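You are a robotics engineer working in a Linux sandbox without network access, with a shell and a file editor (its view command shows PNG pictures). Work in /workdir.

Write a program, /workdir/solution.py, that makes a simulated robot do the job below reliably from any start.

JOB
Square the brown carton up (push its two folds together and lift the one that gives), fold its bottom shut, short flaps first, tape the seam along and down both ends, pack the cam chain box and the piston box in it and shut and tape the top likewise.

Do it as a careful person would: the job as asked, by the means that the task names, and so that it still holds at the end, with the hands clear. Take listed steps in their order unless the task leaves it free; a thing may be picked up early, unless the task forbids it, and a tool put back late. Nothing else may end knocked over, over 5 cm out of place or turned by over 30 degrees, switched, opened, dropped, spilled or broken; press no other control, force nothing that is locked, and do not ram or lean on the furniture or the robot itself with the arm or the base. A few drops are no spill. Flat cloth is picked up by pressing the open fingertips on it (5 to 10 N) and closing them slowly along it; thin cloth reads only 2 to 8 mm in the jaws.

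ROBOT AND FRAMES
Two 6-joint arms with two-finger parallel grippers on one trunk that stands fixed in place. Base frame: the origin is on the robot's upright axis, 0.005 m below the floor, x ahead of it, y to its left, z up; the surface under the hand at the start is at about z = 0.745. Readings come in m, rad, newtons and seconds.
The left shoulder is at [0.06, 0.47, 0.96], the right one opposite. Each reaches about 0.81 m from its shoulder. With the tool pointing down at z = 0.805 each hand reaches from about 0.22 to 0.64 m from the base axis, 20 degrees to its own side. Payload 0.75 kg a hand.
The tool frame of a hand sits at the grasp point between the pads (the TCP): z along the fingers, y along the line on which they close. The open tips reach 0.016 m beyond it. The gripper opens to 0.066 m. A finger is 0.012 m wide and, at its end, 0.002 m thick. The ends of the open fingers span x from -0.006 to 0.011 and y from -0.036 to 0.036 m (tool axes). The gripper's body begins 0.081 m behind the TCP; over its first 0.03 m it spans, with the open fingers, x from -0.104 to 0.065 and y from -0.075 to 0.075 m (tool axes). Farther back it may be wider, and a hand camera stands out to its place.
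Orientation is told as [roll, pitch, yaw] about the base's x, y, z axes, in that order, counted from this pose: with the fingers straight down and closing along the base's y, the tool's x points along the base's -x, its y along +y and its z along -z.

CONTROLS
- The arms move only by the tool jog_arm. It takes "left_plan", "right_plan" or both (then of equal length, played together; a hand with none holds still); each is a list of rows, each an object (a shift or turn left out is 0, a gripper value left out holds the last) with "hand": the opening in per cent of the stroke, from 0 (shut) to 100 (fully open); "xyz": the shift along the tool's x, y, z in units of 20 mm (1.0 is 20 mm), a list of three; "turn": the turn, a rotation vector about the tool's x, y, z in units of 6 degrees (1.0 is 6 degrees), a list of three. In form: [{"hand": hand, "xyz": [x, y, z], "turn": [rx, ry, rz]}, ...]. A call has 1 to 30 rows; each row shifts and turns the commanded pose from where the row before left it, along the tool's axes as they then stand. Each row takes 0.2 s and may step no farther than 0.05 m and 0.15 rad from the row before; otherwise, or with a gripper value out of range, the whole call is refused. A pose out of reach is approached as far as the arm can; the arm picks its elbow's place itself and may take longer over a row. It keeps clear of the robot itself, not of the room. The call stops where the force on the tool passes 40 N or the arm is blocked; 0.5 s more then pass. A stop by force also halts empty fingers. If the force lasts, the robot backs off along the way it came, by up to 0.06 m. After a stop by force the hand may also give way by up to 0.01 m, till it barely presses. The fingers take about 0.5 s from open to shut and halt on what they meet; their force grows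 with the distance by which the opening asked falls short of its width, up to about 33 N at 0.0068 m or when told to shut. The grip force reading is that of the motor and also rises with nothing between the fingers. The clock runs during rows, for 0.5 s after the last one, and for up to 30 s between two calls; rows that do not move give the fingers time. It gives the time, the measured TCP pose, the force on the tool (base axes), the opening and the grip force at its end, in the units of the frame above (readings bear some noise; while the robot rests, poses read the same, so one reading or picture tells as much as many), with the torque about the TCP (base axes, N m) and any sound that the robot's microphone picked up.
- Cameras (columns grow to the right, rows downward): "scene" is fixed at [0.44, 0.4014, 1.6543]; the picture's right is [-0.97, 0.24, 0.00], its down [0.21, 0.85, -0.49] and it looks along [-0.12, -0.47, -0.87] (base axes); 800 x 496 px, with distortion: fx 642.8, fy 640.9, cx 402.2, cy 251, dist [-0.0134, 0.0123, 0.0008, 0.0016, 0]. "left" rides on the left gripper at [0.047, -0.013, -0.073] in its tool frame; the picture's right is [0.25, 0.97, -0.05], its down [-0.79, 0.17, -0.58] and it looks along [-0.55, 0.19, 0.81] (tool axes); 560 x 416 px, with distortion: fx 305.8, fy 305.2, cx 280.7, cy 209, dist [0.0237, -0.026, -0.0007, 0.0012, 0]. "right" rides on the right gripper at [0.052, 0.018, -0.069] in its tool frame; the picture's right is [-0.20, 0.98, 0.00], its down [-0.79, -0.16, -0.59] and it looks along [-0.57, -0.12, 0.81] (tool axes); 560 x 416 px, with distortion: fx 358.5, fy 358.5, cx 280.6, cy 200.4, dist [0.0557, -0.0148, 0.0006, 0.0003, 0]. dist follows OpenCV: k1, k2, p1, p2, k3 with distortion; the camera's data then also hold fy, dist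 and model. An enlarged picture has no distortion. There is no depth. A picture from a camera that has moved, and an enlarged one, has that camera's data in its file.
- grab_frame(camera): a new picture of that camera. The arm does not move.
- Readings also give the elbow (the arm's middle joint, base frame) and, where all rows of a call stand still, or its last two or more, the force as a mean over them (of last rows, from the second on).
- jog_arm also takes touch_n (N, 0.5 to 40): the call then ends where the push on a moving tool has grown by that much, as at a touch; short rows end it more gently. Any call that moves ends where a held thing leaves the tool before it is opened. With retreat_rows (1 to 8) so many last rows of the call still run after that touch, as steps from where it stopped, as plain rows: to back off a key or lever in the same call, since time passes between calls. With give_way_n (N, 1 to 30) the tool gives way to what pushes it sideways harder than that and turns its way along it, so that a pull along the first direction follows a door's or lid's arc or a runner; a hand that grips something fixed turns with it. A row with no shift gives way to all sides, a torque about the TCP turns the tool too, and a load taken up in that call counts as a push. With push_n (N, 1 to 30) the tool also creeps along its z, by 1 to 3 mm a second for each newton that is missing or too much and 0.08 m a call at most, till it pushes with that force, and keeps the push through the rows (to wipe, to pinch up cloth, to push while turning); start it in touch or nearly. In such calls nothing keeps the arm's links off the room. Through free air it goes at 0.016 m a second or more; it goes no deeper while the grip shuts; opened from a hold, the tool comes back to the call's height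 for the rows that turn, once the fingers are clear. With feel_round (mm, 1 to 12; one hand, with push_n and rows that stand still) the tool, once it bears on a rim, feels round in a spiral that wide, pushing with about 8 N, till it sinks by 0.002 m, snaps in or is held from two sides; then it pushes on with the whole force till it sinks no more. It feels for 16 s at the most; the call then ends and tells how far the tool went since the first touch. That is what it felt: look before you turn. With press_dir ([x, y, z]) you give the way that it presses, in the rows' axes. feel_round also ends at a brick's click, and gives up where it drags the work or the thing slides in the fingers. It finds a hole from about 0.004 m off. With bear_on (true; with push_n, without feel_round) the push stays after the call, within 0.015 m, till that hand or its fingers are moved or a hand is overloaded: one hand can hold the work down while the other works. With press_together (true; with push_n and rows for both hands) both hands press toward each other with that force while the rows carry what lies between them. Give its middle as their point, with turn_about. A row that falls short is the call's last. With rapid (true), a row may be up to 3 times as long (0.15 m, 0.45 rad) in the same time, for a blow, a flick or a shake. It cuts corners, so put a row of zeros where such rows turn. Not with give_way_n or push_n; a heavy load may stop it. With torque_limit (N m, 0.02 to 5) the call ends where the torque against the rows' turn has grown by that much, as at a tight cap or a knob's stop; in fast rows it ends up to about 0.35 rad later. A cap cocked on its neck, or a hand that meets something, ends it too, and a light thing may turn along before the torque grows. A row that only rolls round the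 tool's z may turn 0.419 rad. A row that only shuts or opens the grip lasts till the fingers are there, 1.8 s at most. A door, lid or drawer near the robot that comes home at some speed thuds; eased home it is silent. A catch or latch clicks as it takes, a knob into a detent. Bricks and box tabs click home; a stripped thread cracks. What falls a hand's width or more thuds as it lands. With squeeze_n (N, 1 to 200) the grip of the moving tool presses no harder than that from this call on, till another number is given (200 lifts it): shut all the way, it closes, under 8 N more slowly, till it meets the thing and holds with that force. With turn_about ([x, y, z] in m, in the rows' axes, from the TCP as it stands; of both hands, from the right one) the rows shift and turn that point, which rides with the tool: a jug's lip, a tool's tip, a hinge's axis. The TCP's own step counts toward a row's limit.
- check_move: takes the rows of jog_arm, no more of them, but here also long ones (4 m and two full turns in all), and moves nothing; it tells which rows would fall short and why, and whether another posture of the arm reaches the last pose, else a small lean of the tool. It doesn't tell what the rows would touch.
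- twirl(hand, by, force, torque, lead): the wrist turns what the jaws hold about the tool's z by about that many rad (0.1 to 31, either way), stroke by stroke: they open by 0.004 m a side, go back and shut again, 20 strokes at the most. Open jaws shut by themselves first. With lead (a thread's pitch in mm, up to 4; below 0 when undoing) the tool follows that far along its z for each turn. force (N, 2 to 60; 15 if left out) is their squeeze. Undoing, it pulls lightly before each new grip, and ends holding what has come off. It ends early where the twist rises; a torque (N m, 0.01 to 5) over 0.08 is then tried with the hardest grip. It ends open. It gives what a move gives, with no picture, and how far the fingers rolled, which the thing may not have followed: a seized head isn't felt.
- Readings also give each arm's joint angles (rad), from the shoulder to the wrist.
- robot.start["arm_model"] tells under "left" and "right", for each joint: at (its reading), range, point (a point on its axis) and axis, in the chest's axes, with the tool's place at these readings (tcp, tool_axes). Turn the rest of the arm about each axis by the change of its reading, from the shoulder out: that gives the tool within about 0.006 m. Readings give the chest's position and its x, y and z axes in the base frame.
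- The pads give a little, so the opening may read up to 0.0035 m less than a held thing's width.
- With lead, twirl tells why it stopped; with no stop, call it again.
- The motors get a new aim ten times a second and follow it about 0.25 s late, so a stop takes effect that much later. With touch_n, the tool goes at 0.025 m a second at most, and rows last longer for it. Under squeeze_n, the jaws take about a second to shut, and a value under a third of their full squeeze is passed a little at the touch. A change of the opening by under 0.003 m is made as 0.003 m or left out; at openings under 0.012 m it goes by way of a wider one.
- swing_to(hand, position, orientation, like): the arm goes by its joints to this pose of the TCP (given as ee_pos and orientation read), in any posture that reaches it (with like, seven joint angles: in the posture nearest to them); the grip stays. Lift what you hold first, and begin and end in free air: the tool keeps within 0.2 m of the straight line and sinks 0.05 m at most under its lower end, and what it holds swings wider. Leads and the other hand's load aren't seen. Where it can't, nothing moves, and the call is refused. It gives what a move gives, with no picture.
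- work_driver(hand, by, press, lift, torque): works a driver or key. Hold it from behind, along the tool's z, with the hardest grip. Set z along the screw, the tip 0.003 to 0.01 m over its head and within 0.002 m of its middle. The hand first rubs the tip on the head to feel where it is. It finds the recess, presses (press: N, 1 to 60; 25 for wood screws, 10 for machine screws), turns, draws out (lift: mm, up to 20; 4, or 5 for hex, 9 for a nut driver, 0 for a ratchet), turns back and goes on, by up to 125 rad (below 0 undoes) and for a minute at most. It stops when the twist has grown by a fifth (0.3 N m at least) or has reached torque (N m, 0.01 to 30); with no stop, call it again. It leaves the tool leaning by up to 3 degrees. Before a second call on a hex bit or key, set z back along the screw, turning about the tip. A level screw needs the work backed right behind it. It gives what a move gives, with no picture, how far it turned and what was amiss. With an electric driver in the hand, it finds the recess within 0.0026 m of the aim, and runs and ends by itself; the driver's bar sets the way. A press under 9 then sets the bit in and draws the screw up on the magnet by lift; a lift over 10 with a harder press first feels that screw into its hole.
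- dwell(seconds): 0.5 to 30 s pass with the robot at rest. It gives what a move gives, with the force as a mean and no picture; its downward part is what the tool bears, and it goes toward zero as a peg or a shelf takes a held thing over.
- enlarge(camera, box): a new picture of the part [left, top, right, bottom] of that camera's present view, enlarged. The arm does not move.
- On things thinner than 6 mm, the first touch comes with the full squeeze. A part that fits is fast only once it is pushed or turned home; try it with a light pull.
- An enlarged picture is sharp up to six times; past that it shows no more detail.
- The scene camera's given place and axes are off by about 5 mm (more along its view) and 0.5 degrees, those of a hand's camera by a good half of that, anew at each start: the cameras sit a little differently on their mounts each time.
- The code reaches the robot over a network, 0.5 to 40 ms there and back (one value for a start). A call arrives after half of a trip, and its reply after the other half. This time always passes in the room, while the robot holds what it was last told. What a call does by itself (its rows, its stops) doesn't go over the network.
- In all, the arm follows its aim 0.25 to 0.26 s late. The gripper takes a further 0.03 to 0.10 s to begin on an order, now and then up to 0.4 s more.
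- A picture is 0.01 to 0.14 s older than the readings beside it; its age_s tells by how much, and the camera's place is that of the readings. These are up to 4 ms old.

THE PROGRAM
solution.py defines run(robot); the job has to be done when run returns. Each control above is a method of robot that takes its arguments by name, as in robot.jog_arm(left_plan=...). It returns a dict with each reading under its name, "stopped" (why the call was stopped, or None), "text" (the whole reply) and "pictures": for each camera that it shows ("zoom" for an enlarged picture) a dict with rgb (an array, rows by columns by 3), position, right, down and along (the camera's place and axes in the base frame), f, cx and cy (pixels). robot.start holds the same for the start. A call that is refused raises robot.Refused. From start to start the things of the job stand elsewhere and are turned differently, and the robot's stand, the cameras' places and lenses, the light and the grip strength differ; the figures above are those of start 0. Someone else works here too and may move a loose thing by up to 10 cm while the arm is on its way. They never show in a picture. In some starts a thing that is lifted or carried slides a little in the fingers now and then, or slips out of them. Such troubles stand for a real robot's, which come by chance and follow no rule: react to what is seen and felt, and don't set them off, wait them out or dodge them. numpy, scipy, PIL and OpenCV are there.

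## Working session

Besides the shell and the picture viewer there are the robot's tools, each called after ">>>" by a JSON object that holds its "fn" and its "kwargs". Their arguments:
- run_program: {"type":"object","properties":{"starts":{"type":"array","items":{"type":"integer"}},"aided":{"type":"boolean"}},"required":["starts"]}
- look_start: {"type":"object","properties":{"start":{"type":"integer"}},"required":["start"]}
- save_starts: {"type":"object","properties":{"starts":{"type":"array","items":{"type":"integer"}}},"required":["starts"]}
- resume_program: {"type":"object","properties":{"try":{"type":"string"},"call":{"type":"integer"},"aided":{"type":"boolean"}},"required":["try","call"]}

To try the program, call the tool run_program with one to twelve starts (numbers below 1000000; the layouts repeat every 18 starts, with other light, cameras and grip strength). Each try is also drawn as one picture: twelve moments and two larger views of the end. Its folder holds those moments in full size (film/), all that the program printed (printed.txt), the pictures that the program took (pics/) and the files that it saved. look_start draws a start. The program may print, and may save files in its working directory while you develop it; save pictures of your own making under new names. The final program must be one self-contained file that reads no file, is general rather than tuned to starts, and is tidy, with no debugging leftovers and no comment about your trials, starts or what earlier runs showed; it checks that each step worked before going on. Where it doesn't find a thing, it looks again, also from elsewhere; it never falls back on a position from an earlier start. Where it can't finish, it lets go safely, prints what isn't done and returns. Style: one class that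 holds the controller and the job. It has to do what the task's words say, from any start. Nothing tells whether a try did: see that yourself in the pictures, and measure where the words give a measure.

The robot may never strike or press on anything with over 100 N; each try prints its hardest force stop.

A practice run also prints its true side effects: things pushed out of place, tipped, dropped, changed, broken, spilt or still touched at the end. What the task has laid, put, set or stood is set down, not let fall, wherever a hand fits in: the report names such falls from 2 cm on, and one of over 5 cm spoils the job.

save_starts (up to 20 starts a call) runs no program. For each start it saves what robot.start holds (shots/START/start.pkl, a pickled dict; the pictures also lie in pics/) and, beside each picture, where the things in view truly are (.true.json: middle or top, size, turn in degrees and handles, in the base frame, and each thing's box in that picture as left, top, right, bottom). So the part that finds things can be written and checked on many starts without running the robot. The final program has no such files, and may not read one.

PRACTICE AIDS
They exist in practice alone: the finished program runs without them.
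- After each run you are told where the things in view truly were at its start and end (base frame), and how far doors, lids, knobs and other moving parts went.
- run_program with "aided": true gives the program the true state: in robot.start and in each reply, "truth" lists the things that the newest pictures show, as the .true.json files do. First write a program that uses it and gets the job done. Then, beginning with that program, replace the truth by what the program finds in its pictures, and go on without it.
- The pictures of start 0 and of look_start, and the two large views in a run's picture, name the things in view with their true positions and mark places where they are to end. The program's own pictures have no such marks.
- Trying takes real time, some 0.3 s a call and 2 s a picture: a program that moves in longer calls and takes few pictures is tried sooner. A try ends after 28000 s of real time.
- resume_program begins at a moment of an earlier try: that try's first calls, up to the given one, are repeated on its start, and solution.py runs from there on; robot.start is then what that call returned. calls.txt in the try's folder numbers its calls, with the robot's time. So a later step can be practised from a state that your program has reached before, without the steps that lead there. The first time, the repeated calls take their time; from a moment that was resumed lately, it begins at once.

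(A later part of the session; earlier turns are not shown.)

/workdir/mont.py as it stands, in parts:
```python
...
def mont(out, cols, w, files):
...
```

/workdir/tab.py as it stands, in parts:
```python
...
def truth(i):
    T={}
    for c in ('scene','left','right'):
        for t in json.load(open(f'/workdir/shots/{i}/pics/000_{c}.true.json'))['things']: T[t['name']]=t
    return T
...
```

```bash
cd /workdir && cat sfm.py && cat fit.py && cat lib.py | head -60 && cat tab.py && cat design.py && cat last.py && cat mont.py
```

```text
from lib import *
import glob,sys,itertools
from scipy.optimize import least_squares
from scipy.sparse import lil_matrix
run=sys.argv[1]
F=sorted(glob.glob(f'runs/{run}/v*.pkl')); V=[pickle.load(open(f,'rb')) for f in F]; names=[f.split('_')[-1][:-4] for f in F]
sift=cv2.SIFT_create(contrastThreshold=.025); K=[]
for c,r in V:
    g=cv2.cvtColor(c['rgb'],cv2.COLOR_RGB2GRAY); k,d=sift.detectAndCompute(g,None)
    uv=np.array([p.pt for p in k]); Rc=np.column_stack([c['right'],c['down'],c['along']])
    n=ray(c,uv)@Rc; d=np.sqrt(d/d.sum(1,keepdims=True))
    K.append((n[:,:2]/n[:,2:],d.astype('f4'),Rc,A(*c['position'])))
par={}
def find(a):
    while par.setdefault(a,a)!=a: a=par[a]
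    return a
bf=cv2.BFMatcher(); npair=0
for i,j in itertools.combinations(range(len(V)),2):
    m=[a for a,b in bf.knnMatch(K[i][1],K[j][1],k=2) if a.distance<.72*b.distance]
    if len(m)<14: continue
    I=np.array([(a.queryIdx,a.trainIdx) for a in m]); a=K[i][0][I[:,0]]; b=K[j][0][I[:,1]]
    da=np.c_[a,np.ones(len(a))]@K[i][2].T; db=np.c_[b,np.ones(len(b))]@K[j][2].T
    n=np.cross(da,db); t=K[j][3]-K[i][3]; nn=(n*n).sum(1)
    sa=(np.cross(t,db)*n).sum(1)/nn; sb=(np.cross(t,da)*n).sum(1)/nn
    ok=(abs(n@t)/np.sqrt(nn)<.07)&(sa>.1)&(sb>.1)&(sa<2)
    if ok.sum()<14: continue
    I,a,b=I[ok],a[ok],b[ok]
    E,inl=cv2.findEssentialMat(a,b,np.eye(3),cv2.RANSAC,.999,.003)
    if inl is None or inl.sum()<14: continue
    npair+=1
    for p,q in I[inl.ravel()>0]: par[find((i,p))]=find((j,q))
tr={}
for a in list(par): tr.setdefault(find(a),[]).append(a)
tr=[t for t in tr.values() if len(t)>=3 and len({i for i,_ in t})==len(t)]
P=[];obs=[]
for t in tr:
    M=np.zeros((3,3));b=np.zeros(3)
    for i,p in t:
        d=unit(K[i][2]@np.r_[K[i][0][p],1]); Q=np.eye(3)-np.outer(d,d); M+=Q; b+=Q@K[i][3]
    if np.linalg.eigvalsh(M)[0]<.02: continue
    obs+=[(i,len(P),*K[i][0][p]) for i,p in t]; P.append(np.linalg.solve(M,b))
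obs=np.array(obs); P=np.array(P); print(npair,len(P),len(obs))
R=np.array([k[2] for k in K]); C=np.array([k[3] for k in K]); R00=R.copy(); C00=C.copy(); n=len(V)
import scipy.sparse as sp, scipy.sparse.linalg as sl
def skew(v):
    S=np.zeros(v.shape+(3,)); S[...,0,1]=-v[...,2];S[...,0,2]=v[...,1];S[...,1,2]=-v[...,0]; return S-np.swapaxes(S,-1,-2)
ci=obs[:,0].astype(int); pi=obs[:,1].astype(int)
for it in range(40):
    sc=max(.001,.05*.75**it)
    d=P[pi]-C[ci]; L=np.einsum('nji,nj->ni',R[ci],d); z=np.maximum(L[:,2],.05); e=L[:,:2]/z[:,None]-obs[:,2:]
    w=1/sc/np.sqrt(1+(e*e).sum(1)/sc**2/2)
    Jl=np.zeros((len(e),2,3)); Jl[:,0,0]=Jl[:,1,1]=1/z; Jl[:,:,2]=-L[:,:2]/z[:,None]**2
    Jp=Jl@np.swapaxes(R[ci],1,2)*w[:,None,None]; Jc=np.concatenate([-Jp,Jp@skew(d)],2)
    rows=np.arange(2*len(e)).reshape(-1,2,1)
    J=sp.coo_matrix((np.concatenate([Jc,Jp],2).ravel(),(np.broadcast_to(rows,(len(e),2,9)).ravel(),np.broadcast_to(np.c_[ci[:,None]*6+np.arange(6),6*n+pi[:,None]*3+np.arange(3)][:,None],(len(e),2,9)).ravel())),shape=(2*len(e),6*n+3*len(P))).tocsr()
    pw=np.r_[np.tile([1/.01]*3+[1/.05]*3,n),np.ones(3*len(P))*3]**2
    x=np.r_[np.c_[C-C00,lg(R@np.swapaxes(R00,1,2))].ravel(),np.zeros(3*len(P))]
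    H=(J.T@J+sp.diags(pw)).tocsc(); dx=-sl.spsolve(H,J.T@(e*w[:,None]).ravel()+pw*x)
    u=dx[:6*n].reshape(n,6); C+=u[:,:3]; R=rv(u[:,3:])@R; P+=dx[6*n:].reshape(-1,3)
en=np.linalg.norm(e,axis=1); print('median px',np.median(en)*330,(en<.004).mean())
cnt=np.bincount(ci[en<.004],minlength=n)
pickle.dump(dict(names=names,R=R,C=C,R0=R00,C0=C00,cnt=cnt,P=P,obs=obs[en<.004],rd=[v[1] for v in V]),open(f'runs/{run}/sfm.pk','wb'))
if len(sys.argv)>2:
  for i in range(n): print(names[i],cnt[i],((C[i]-C00[i])*1e3).round(1),(lg(R[i]@R00[i].T)/D).round(2),(lg(R00[i].T@R[i])/D).round(2))
from lib import *
from idf2 import grav
import sys
def skew(v): return np.array([[0,-v[2],v[1]],[v[2],0,-v[0]],[-v[1],v[0],0]])
def load(run):
    S=pickle.load(open(f'runs/{run}/sfm.pk','rb')); T=trace(run); out=[]
    for i,h in enumerate(S['names']):
        if h=='scene' or S['cnt'][i]<35: continue
        r=S['rd'][i]; qm=q6(h,r[h+'_joint angles']); q=min(ik(h,A(*r[h+'_ee_pos']),from_rpy(r[h+'_orientation'])),key=lambda a:abs(a-qm).sum())
        k=[j for j,t in enumerate(T) if t[1]['time_s']==r['time_s']][0]; dq=qm-q6(h,T[k-1][1][h+'_joint angles'])
        p,R,pts,ax=fk(h,q,True); C=S['C0'][i]
        J=np.array([np.r_[np.cross(a,C-o),a] for o,a in zip(pts,ax)]).T
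        o=S['obs'][S['obs'][:,0]==i]; d=S['P'][o[:,1].astype(int)]-S['C'][i]; L=d@S['R'][i]
        H=np.zeros((6,6))
        for l,dd in zip(L,d):
            Jp=np.array([[1,0,-l[0]/l[2]],[0,1,-l[1]/l[2]]])/l[2]@S['R'][i].T/.002; Jc=np.c_[-Jp,Jp@skew(dd)]; H+=Jc.T@Jc
        W=np.linalg.cholesky(np.linalg.inv(np.linalg.inv(H)+np.diag([.0003]*3+[.001]*3)**2)).T
        out.append(dict(h=h,q=q,dq=dq,G=grav(h,q),J=J,R=R,C=C,pts=pts,e=np.r_[S['C'][i]-C,lg(S['R'][i]@S['R0'][i].T)],W=W))
    return out
def blk(R): return np.kron(np.eye(2),R)
FE={'off':(lambda s:s['J'],.03),'mount':(lambda s:blk(s['R']),A(.003,.003,.003,.005,.005,.005)),
 'flex':(lambda s:s['J']*s['G'],.03),'play':(lambda s:s['J']*np.tanh(s['G']/G0),.02),'dir':(lambda s:s['J']*np.tanh(s['dq']/.02),.02),
 'gain':(lambda s:s['J']*s['q'],.02),'sin':(lambda s:np.c_[s['J']*np.sin(s['q']),s['J']*np.cos(s['q'])],.01),'sin2':(lambda s:np.c_[s['J']*np.sin(2*s['q']),s['J']*np.cos(2*s['q'])],.01),
 'base':(lambda s:np.block([[np.eye(3),-skew(s['C']-SH[s['h']])],[np.zeros((3,3)),np.eye(3)]]),.005)}
G0=.03
def fit(S,keys,show=False):
    M=[];y=[]
    for s in S:
        g=np.block([[np.eye(3),-skew(s['C']-A(.3,0,1)),(s['C']-A(.3,0,1))[:,None]],[np.zeros((3,3)),np.eye(3),np.zeros((3,1))]])
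        f=np.hstack([FE[k][0](s)*FE[k][1] for k in keys]); M.append(np.hstack([g,f*(s['h']=='left'),f*(s['h']=='right')])); y.append(s['e'])
    Mw=np.vstack([s['W']@m for s,m in zip(S,M)]); yw=np.hstack([s['W']@e for s,e in zip(S,y)])
    x=np.linalg.solve(Mw.T@Mw+np.eye(Mw.shape[1]),Mw.T@yw); res=np.array(y)-np.array(M)@x
    print(keys,'chi',round(np.sqrt(((Mw@x-yw)**2).mean()),2),'res mm',(res[:,:3].std()*1e3).round(2),'mrad',(res[:,3:].std()*1e3).round(2))
    if show:
        i=7; print(' gauge',x[:7]*1e3)
        for h in SH:
            for k in keys:
                n=FE[k][0](S[0]).shape[1]; print('  ',h,k,(x[i:i+n]*FE[k][1]*1e3).round(1)); i+=n
    return res
if __name__=='__main__':
  for run in ('015_start14','015_start5','015_start12'):
    S=load(run); print(run,len(S))
    b=['off','mount']; fit(S,b)
    for k in FE:
        if k not in b: fit(S,b+[k])
    fit(S,b+['flex','play','dir'],True)
"""Development helpers (not part of the final program)."""
import numpy as np, cv2, pickle
from scipy.spatial.transform import Rotation as Rot
np.set_printoptions(precision=4, suppress=True, linewidth=200)
A=lambda *v: np.array(v,float)
X,Y,Z=np.eye(3)
R0=np.diag([-1.,1,-1])
D=np.pi/180
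SH={'left':A(.06,.47,.96),'right':A(.06,-.47,.96)}
LO=A(-3.054,-1.815,.035,-3.054,-1.8326,-3.054); HI=A(3.054,1.2217,3.1067,3.054,2.199,3.054)
def rv(v): return Rot.from_rotvec(v).as_matrix()
def lg(R): return Rot.from_matrix(R).as_rotvec()
def unit(v): return v/np.linalg.norm(v)
def from_rpy(o): return Rot.from_euler('xyz',o).as_matrix()@R0
def to_rpy(R): return Rot.from_matrix(R@R0.T).as_euler('xyz')
def frame(z,x=None,y=None):
    z=unit(np.array(z,float))
    if x is not None:
        y=unit(np.cross(z,x)); x=np.cross(y,z)
    else:
        x=unit(np.cross(y,z)); y=np.cross(z,x)
    return np.column_stack([x,y,z])
def Rz(a): c,s=np.cos(a),np.sin(a); return np.array([[c,-s,0],[s,c,0],[0,0,1.]])
def Ry(a): c,s=np.cos(a),np.sin(a); return np.array([[c,0,s],[0,1.,0],[-s,0,c]])
def Rx(a): c,s=np.cos(a),np.sin(a); return np.array([[1.,0,0],[0,c,-s],[0,s,c]])
def q6(h,j):
    q=np.array(j,float)[[0,1,3,4,5,6]]
    return q*A(-1,1,1,-1,1,-1) if h=='left' else q
def fk(h,q,full=False):
    R1=Rz(q[0]); R2=R1@Ry(q[1]); e=SH[h]+R2@A(.0595,0,.3); R3=R2@Ry(q[2]); w=e+.3*R3[:,2]
    R4=R3@Rz(q[3]); R5=R4@Ry(q[4]); R=R5@Rz(q[5]); p=w+.1997*R[:,2]
    if full: return p,R,[SH[h],SH[h],e,w,w,w],[Z,R1[:,1],R1[:,1],R3[:,2],R4[:,1],R[:,2]]
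    return p,R
def wrap(a): return (a+np.pi)%(2*np.pi)-np.pi
def ik(h,p,R):
    w=p-.1997*R[:,2]-SH[h]; a=np.hypot(.0595,.3); off=np.arctan2(.0595,.3); d=np.linalg.norm(w)
    c=(d*d-a*a-.09)/(2*a*.3)
    if abs(c)>1: return []
    b=np.arccos(c); q1=np.arctan2(w[1],w[0])
    q2=np.arctan2(np.hypot(w[0],w[1]),w[2])-np.arctan2(.3*np.sin(b),a+.3*np.cos(b))-off; q3=b+off
    M=(Rz(q1)@Ry(q2+q3)).T@R
    q5=np.arccos(np.clip(M[2,2],-1,1)); q4=np.arctan2(M[1,2],M[0,2]); q7=np.arctan2(M[2,1],-M[2,0])
    S=[A(q1,q2,q3,q4,q5,q7),A(q1,q2,q3,wrap(q4+np.pi),-q5,wrap(q7+np.pi))]
    return [q for q in S if (q>=LO).all() and (q<=HI).all()]
def project(c,P):
    P=np.asarray(P,float)-c['position']; z=P@c['along']; x=P@c['right']/z; y=P@c['down']/z
    if 'dist' in c:
        k1,k2,p1,p2,k3=c['dist']; r=x*x+y*y; g=1+k1*r+k2*r*r+k3*r**3
        x,y=x*g+2*p1*x*y+p2*(r+2*x*x),y*g+p1*(r+2*y*y)+2*p2*x*y
    return np.stack([c['cx']+c['f']*x,c['cy']+c.get('fy',c['f'])*y],-1)
def ray(c,uv):
    uv=np.asarray(uv,float); K=np.array([[c['f'],0,c['cx']],[0,c.get('fy',c['f']),c['cy']],[0,0,1]])
    n=cv2.undistortPoints(uv.reshape(-1,1,2),K,np.array(c.get('dist',np.zeros(5)),float)).reshape(uv.shape)
    return n[...,:1]*np.array(c['right'])+n[...,1:]*np.array(c['down'])+np.array(c['along'])
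def onz(c,uv,z):
    d=ray(c,uv); o=np.array(c['position']); return o+d*((z-o[2])/d[...,2:])
class Ctl:
    def __init__(s,robot):
        s.robot=robot; s.r=robot.start; s.cmd={}; s.n=0
        for h in SH: s.cmd[h]=s.pose(h)
import json,pickle,sys
def truth(i):
    T={}
    for c in ('scene','left','right'):
        for t in json.load(open(f'/workdir/shots/{i}/pics/000_{c}.true.json'))['things']: T[t['name']]=t
    return T
if __name__=='__main__':
  for i in map(int,sys.argv[1:]):
    T=truth(i)
    s=pickle.load(open(f'shots/{i}/start.pkl','rb'))
    def f(n):
        for k,t in T.items():
            if k.endswith(n): return f"{k[:6]} {t.get('centre',t.get('top'))} {t['yaw']}".replace(', ',',')
    print(i,i%18,f('inside'),f('tape gun'),f('chain box'),f('piston box'),s['pictures']['scene']['position'].round(2))
from dev import *
S=pickle.load(open('shots/3/start.pkl','rb'))
class Rb: start=S
c=CartonPacker(Rb); g=np.random.default_rng(0)
along=unit(A(-.57,0,.82)); mount=(A(.05,0,-.07),frame(along,Y))
def campose(eye,target,roll):
    d=unit(target-eye); R=frame(d,np.cross(d,Z))@rot(Z*roll*D)@mount[1].T
    return eye-R@mount[0],R
sk=lambda v:np.cross(np.eye(3),v)
P=np.array([A(.68+.096*t,-.17+.4*(s-.5),.75+.26*t) for s,t in g.uniform(0,1,(80,2))]+[A(.45,.18,.78)+g.normal(0,.04,3)*A(1,1,.2) for _ in range(15)])
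T=A(.66,-.15,.84)
O=[(A(.6,0,.80),np.eye(3),A(.5,1.2,.05)),DECK,(A(.82,-.2,.85),np.eye(3),A(.29,.45,.18)),(A(-.19,0,1.2),np.eye(3),A(.05,.05,.5))]
def rows(h,q):
    (p,R),pts,ax=chain(h,q); C=p+R@mount[0]; Rc=R@mount[1]; H=np.zeros((6,6))
    for X3 in P:
        d=X3-C; l=d@Rc
        if l[2]>.1 and abs(l[0]/l[2])<.78 and -.56<l[1]/l[2]<.3:
            Jp=np.array([[1,0,-l[0]/l[2]],[0,1,-l[1]/l[2]]])/l[2]@Rc.T/.0025; Jc=np.c_[-Jp,Jp@sk(d)]; H+=Jc.T@Jc
    J=np.hstack([np.cross(ax,C-pts),ax]).T; N=J*A(1,1,1.5,3,2,3)*1e-3
    W=np.linalg.cholesky(np.linalg.inv(np.linalg.inv(H+1e-3*np.eye(6))+N@N.T)).T
    gg=np.block([[np.eye(3),-sk(C-T),(C-T)[:,None]],[np.zeros((3,3)),np.eye(3),np.zeros((3,1))]])
    f=np.c_[J,np.kron(np.eye(2),R)]; return W@np.c_[f*(h=='left'),f*(h=='right'),gg]
C=[]
for h in HANDS:
  for x in (.2,.3,.4):
    for y in np.arange(-.6,.41,.1):
      for z in (.95,1.05,1.15,1.3):
        e=A(x,y,z)
        if abs(heading(T-e))>52*D: continue
        for roll in (0,-90,90,180):
          for q in inverse(h,campose(e,T,roll)):
            if (q>JOINT_LOW+.35).all() and (q<JOINT_HIGH-.35).all() and q[2]>.95 and abs(q[4])>.45:
                B=c.arm_balls(h,q)
                if min(block_distance(B,b).min() for b in O)>.04 and c.clearances(h,q,B+9)[-2:].min()>.03: C.append((h,(x,round(y,1),z,roll,int(np.sign(q[4]))),q,rows(h,q)))
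print(len(C))
Wk=[]
for h in HANDS:
  s=SIDE[h]
  for p,R in ((A(.38,.13 if s>0 else -.28,.76),frame(A(0,-s,-1),-X)),(A(.39,.12*s,.85),frame(A(0,-s,-.1),-Z)),(A(.38,-.07,.9),frame(A(.2,-.3*s,-1),-X)),(A(.35,-.03,1.05),frame(A(.75,.66,0),-Z)) if s<0 else (A(.33,0,.86),frame(A(.2,-.65,-.7),-Z))):
    q=inverse(h,(p,R))[int(p[2]>1)]; J=np.zeros((3,31)); J[:,12*(s<0):12*(s<0)+6]=jacobian(h,q)[:3]; J[:,24:]=np.c_[np.eye(3),-sk(p-T),(p-T)[:,None]]; Wk.append(J)
Wk=np.vstack(Wk)
H0=np.diag(1/np.r_[[.012,.01,.005,.045,.01,.025,.003,.003,.003,.004,.004,.004]*2,np.ones(7)]**2)
cost=lambda H:np.sqrt(np.trace(Wk@np.linalg.solve(H,Wk.T))/len(Wk))*1e3
HH=[r[3].T@r[3] for r in C]
for n in (7,9):
  sel=[int(g.choice([i for i,r in enumerate(C) if r[0]==h])) for h in HANDS for _ in range(n)]
  for it in range(4):
    for k in range(len(sel)):
        H=H0+sum(HH[i] for j,i in enumerate(sel) if j!=k); sel[k]=min((i for i,r in enumerate(C) if r[0]==C[sel[k]][0] and (i==sel[k] or i not in sel)),key=lambda i:cost(H+HH[i]))
  H=H0+sum(HH[i] for i in sel); print(n,cost(H),(np.sqrt(np.diag(np.linalg.inv(H)))*1e3)[:24].round(1))
  for i in sorted(sel,key=lambda i:(C[i][0],C[i][1][4],C[i][2][3])): print(C[i][0],fm(C[i][1],2),fm(C[i][2]/D))
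"""last.py [run] [cols] [width]: logs of the last run(s), marks turned into call numbers, and a montage of the saved pictures"""
import sys,glob,re,os
from mont import mont
a=sys.argv[1:]; R=sorted(glob.glob('/workdir/runs/*'))
key=a.pop(0) if a and len(a[0])>=3 else os.path.basename(R[-1])[:3]
F=[]
for d in [r for r in R if os.path.basename(r)==key] or [r for r in R if os.path.basename(r).startswith(key)]:
    C=[(float(l.split()[1]),l.split()[0]) for l in open(d+'/calls.txt') if 'dwell' in l]
    print('==',os.path.basename(d))
    print(re.sub(r'@([\d.]+)@',lambda m:'#'+min(C,key=lambda c:abs(c[0]-float(m[1])))[1],open(d+'/log.txt').read()).replace('MARK ','').replace('-0.00','0').replace('0.00','0').replace('1.00','1'),end='')
    F+=sorted(glob.glob(d+'/v*.png'))
if F: mont('/workdir/view/a.png',int(a[0]) if a else 3,int(a[1]) if a[1:] else 500,F)
#!/usr/bin/env python3
"""mont.py out cols width files..."""
import sys, cv2, numpy as np, os
def mont(out, cols, w, files):
    ims=[]
    for f in files:
        im=cv2.imread(f) if isinstance(f,str) else f
        im=cv2.resize(im,(w,int(im.shape[0]*w/im.shape[1])),interpolation=cv2.INTER_AREA)
        if isinstance(f,str): cv2.putText(im,os.path.basename(f)[:-4],(4,14),0,0.45,(0,255,0),1)
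        ims.append(im)
    rows=[]
    for i in range(0,len(ims),cols):
        r=ims[i:i+cols]; h=max(x.shape[0] for x in r)
        r=[np.pad(x,((0,h-x.shape[0]),(0,0),(0,0))) for x in r]+[np.zeros((h,w,3),np.uint8)]*(cols-len(r))
        rows.append(np.hstack(r))
    cv2.imwrite(out,np.vstack(rows))
if __name__=='__main__': mont(sys.argv[1],int(sys.argv[2]),int(sys.argv[3]),sys.argv[4:])
```

```bash
cd /workdir && python3 - <<E
from tab import truth
import json
T=truth(0)
for n,t in T.items(): print(n,{k:v for k,v in t.items() if k not in('name','box')})
E
ls start0/pics; cat start0/pics/000_left.json
```

```text
brown carton {'centre': [0.364, -0.133, 0.747], 'size': [0.24, 0.101, 0.004], 'yaw': -97.0, 'tilt': 0, 'foot_top_z': [0.745, 0.749]}
cam chain box {'centre': [0.354, 0.149, 0.759], 'size': [0.106, 0.05, 0.027], 'yaw': -94.0, 'tilt': 0, 'foot_top_z': [0.745, 0.772]}
brown carton inside {'top': [0.32, -0.128, 0.834], 'size': [0.228, 0.158], 'yaw': -97.0}
piston box {'centre': [0.491, 0.141, 0.77], 'size': [0.072, 0.052, 0.05], 'yaw': 86.0, 'tilt': 0, 'foot_top_z': [0.745, 0.796]}
brown carton back wall {'centre': [0.345, -0.302, 0.757], 'moves': 'turns', 'axis': [-0.99, 0.12, 0.0], 'pivot': [0.331, -0.421, 0.755], 'now': 178.0, 'shut_open': [90.0, 0.0]}
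brown carton back bottom flap {'centre': [0.251, -0.291, 0.757], 'handles': [[0.212, -0.325, 0.757]], 'moves': 'turns', 'axis': [-0.12, -0.99, 0.0], 'pivot': [0.294, -0.296, 0.757], 'now': 0.0, 'shut_open': [90.0, 0.0]}
brown carton back top flap {'centre': [0.438, -0.313, 0.757], 'handles': [[0.472, -0.317, 0.757]], 'moves': 'turns', 'axis': [0.12, 0.99, 0.0], 'pivot': [0.395, -0.307, 0.757], 'now': 0.0, 'shut_open': [90.0, 0.0]}
brown carton left wall {'centre': [0.368, -0.098, 0.754], 'moves': 'turns', 'axis': [-0.99, 0.12, 0.0], 'pivot': [0.359, -0.182, 0.755], 'now': 2.0, 'shut_open': [90.0, 0.0]}
brown carton front bottom flap {'centre': [0.271, -0.122, 0.747], 'handles': [[0.241, -0.079, 0.747]], 'moves': 'turns', 'axis': [0.12, 0.99, 0.0], 'pivot': [0.314, -0.127, 0.747], 'now': 0.0, 'shut_open': [90.0, 0.0]}
brown carton front top flap {'centre': [0.458, -0.144, 0.747], 'handles': [[0.492, -0.148, 0.747]], 'moves': 'turns', 'axis': [-0.12, -0.99, 0.0], 'pivot': [0.415, -0.139, 0.747], 'now': 0.0, 'shut_open': [90.0, 0.0]}
brown carton left bottom flap {'centre': [0.279, -0.087, 0.754], 'handles': [[0.241, -0.111, 0.755]], 'moves': 'turns', 'axis': [-0.12, -0.99, 0.03], 'pivot': [0.322, -0.092, 0.754], 'now': 0.0, 'shut_open': [90.0, 0.0]}
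brown carton left top flap {'centre': [0.458, -0.108, 0.754], 'handles': [[0.492, -0.112, 0.754]], 'moves': 'turns', 'axis': [0.12, 0.99, -0.03], 'pivot': [0.415, -0.103, 0.754], 'now': 0.0, 'shut_open': [90.0, 0.0]}
red tape gun {'centre': [0.394, -0.51, 0.774], 'size': [0.307, 0.125, 0.058], 'yaw': 25.0, 'tilt': 0, 'foot_top_z': [0.745, 0.803], 'handles': [[0.316, -0.565, 0.774]]}
carton leaflet {'centre': [0.67, -0.22, 0.878], 'size': [0.42, 0.193, 0.265], 'yaw': -119.0, 'tilt': 0, 'foot_top_z': [0.745, 1.011]}
000_left.json
000_left.png
000_right.json
000_right.png
000_scene.json
000_scene.png
{"position": [0.2248, 0.0862, 1.1433], "right": [-0.2472, 0.9668, 0.0649], "down": [0.798, 0.1651, 0.5796], "along": [0.5497, 0.1951, -0.8123], "f": 305.8, "cx": 280.7, "cy": 209.0, "fy": 305.2, "dist": [0.0237, -0.026, -0.0007, 0.0012, 0], "model": "radial", "age_s": 0.077}
```

View /workdir/start0/pics/000_scene.png

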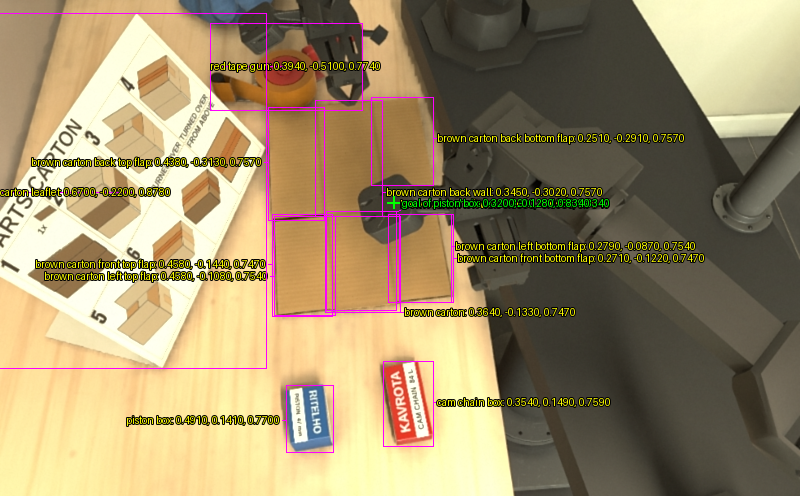

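```bash
cd /workdir && ls runs | tail -5 && python3 - <<E
from mont import mont
mont('view/a.png',4,480,[f'shots/{i}/pics/000_scene.png' for i in range(18)])
E
```

```text
069_start14
070_start14
071_start14
072_start12
073_start14
```

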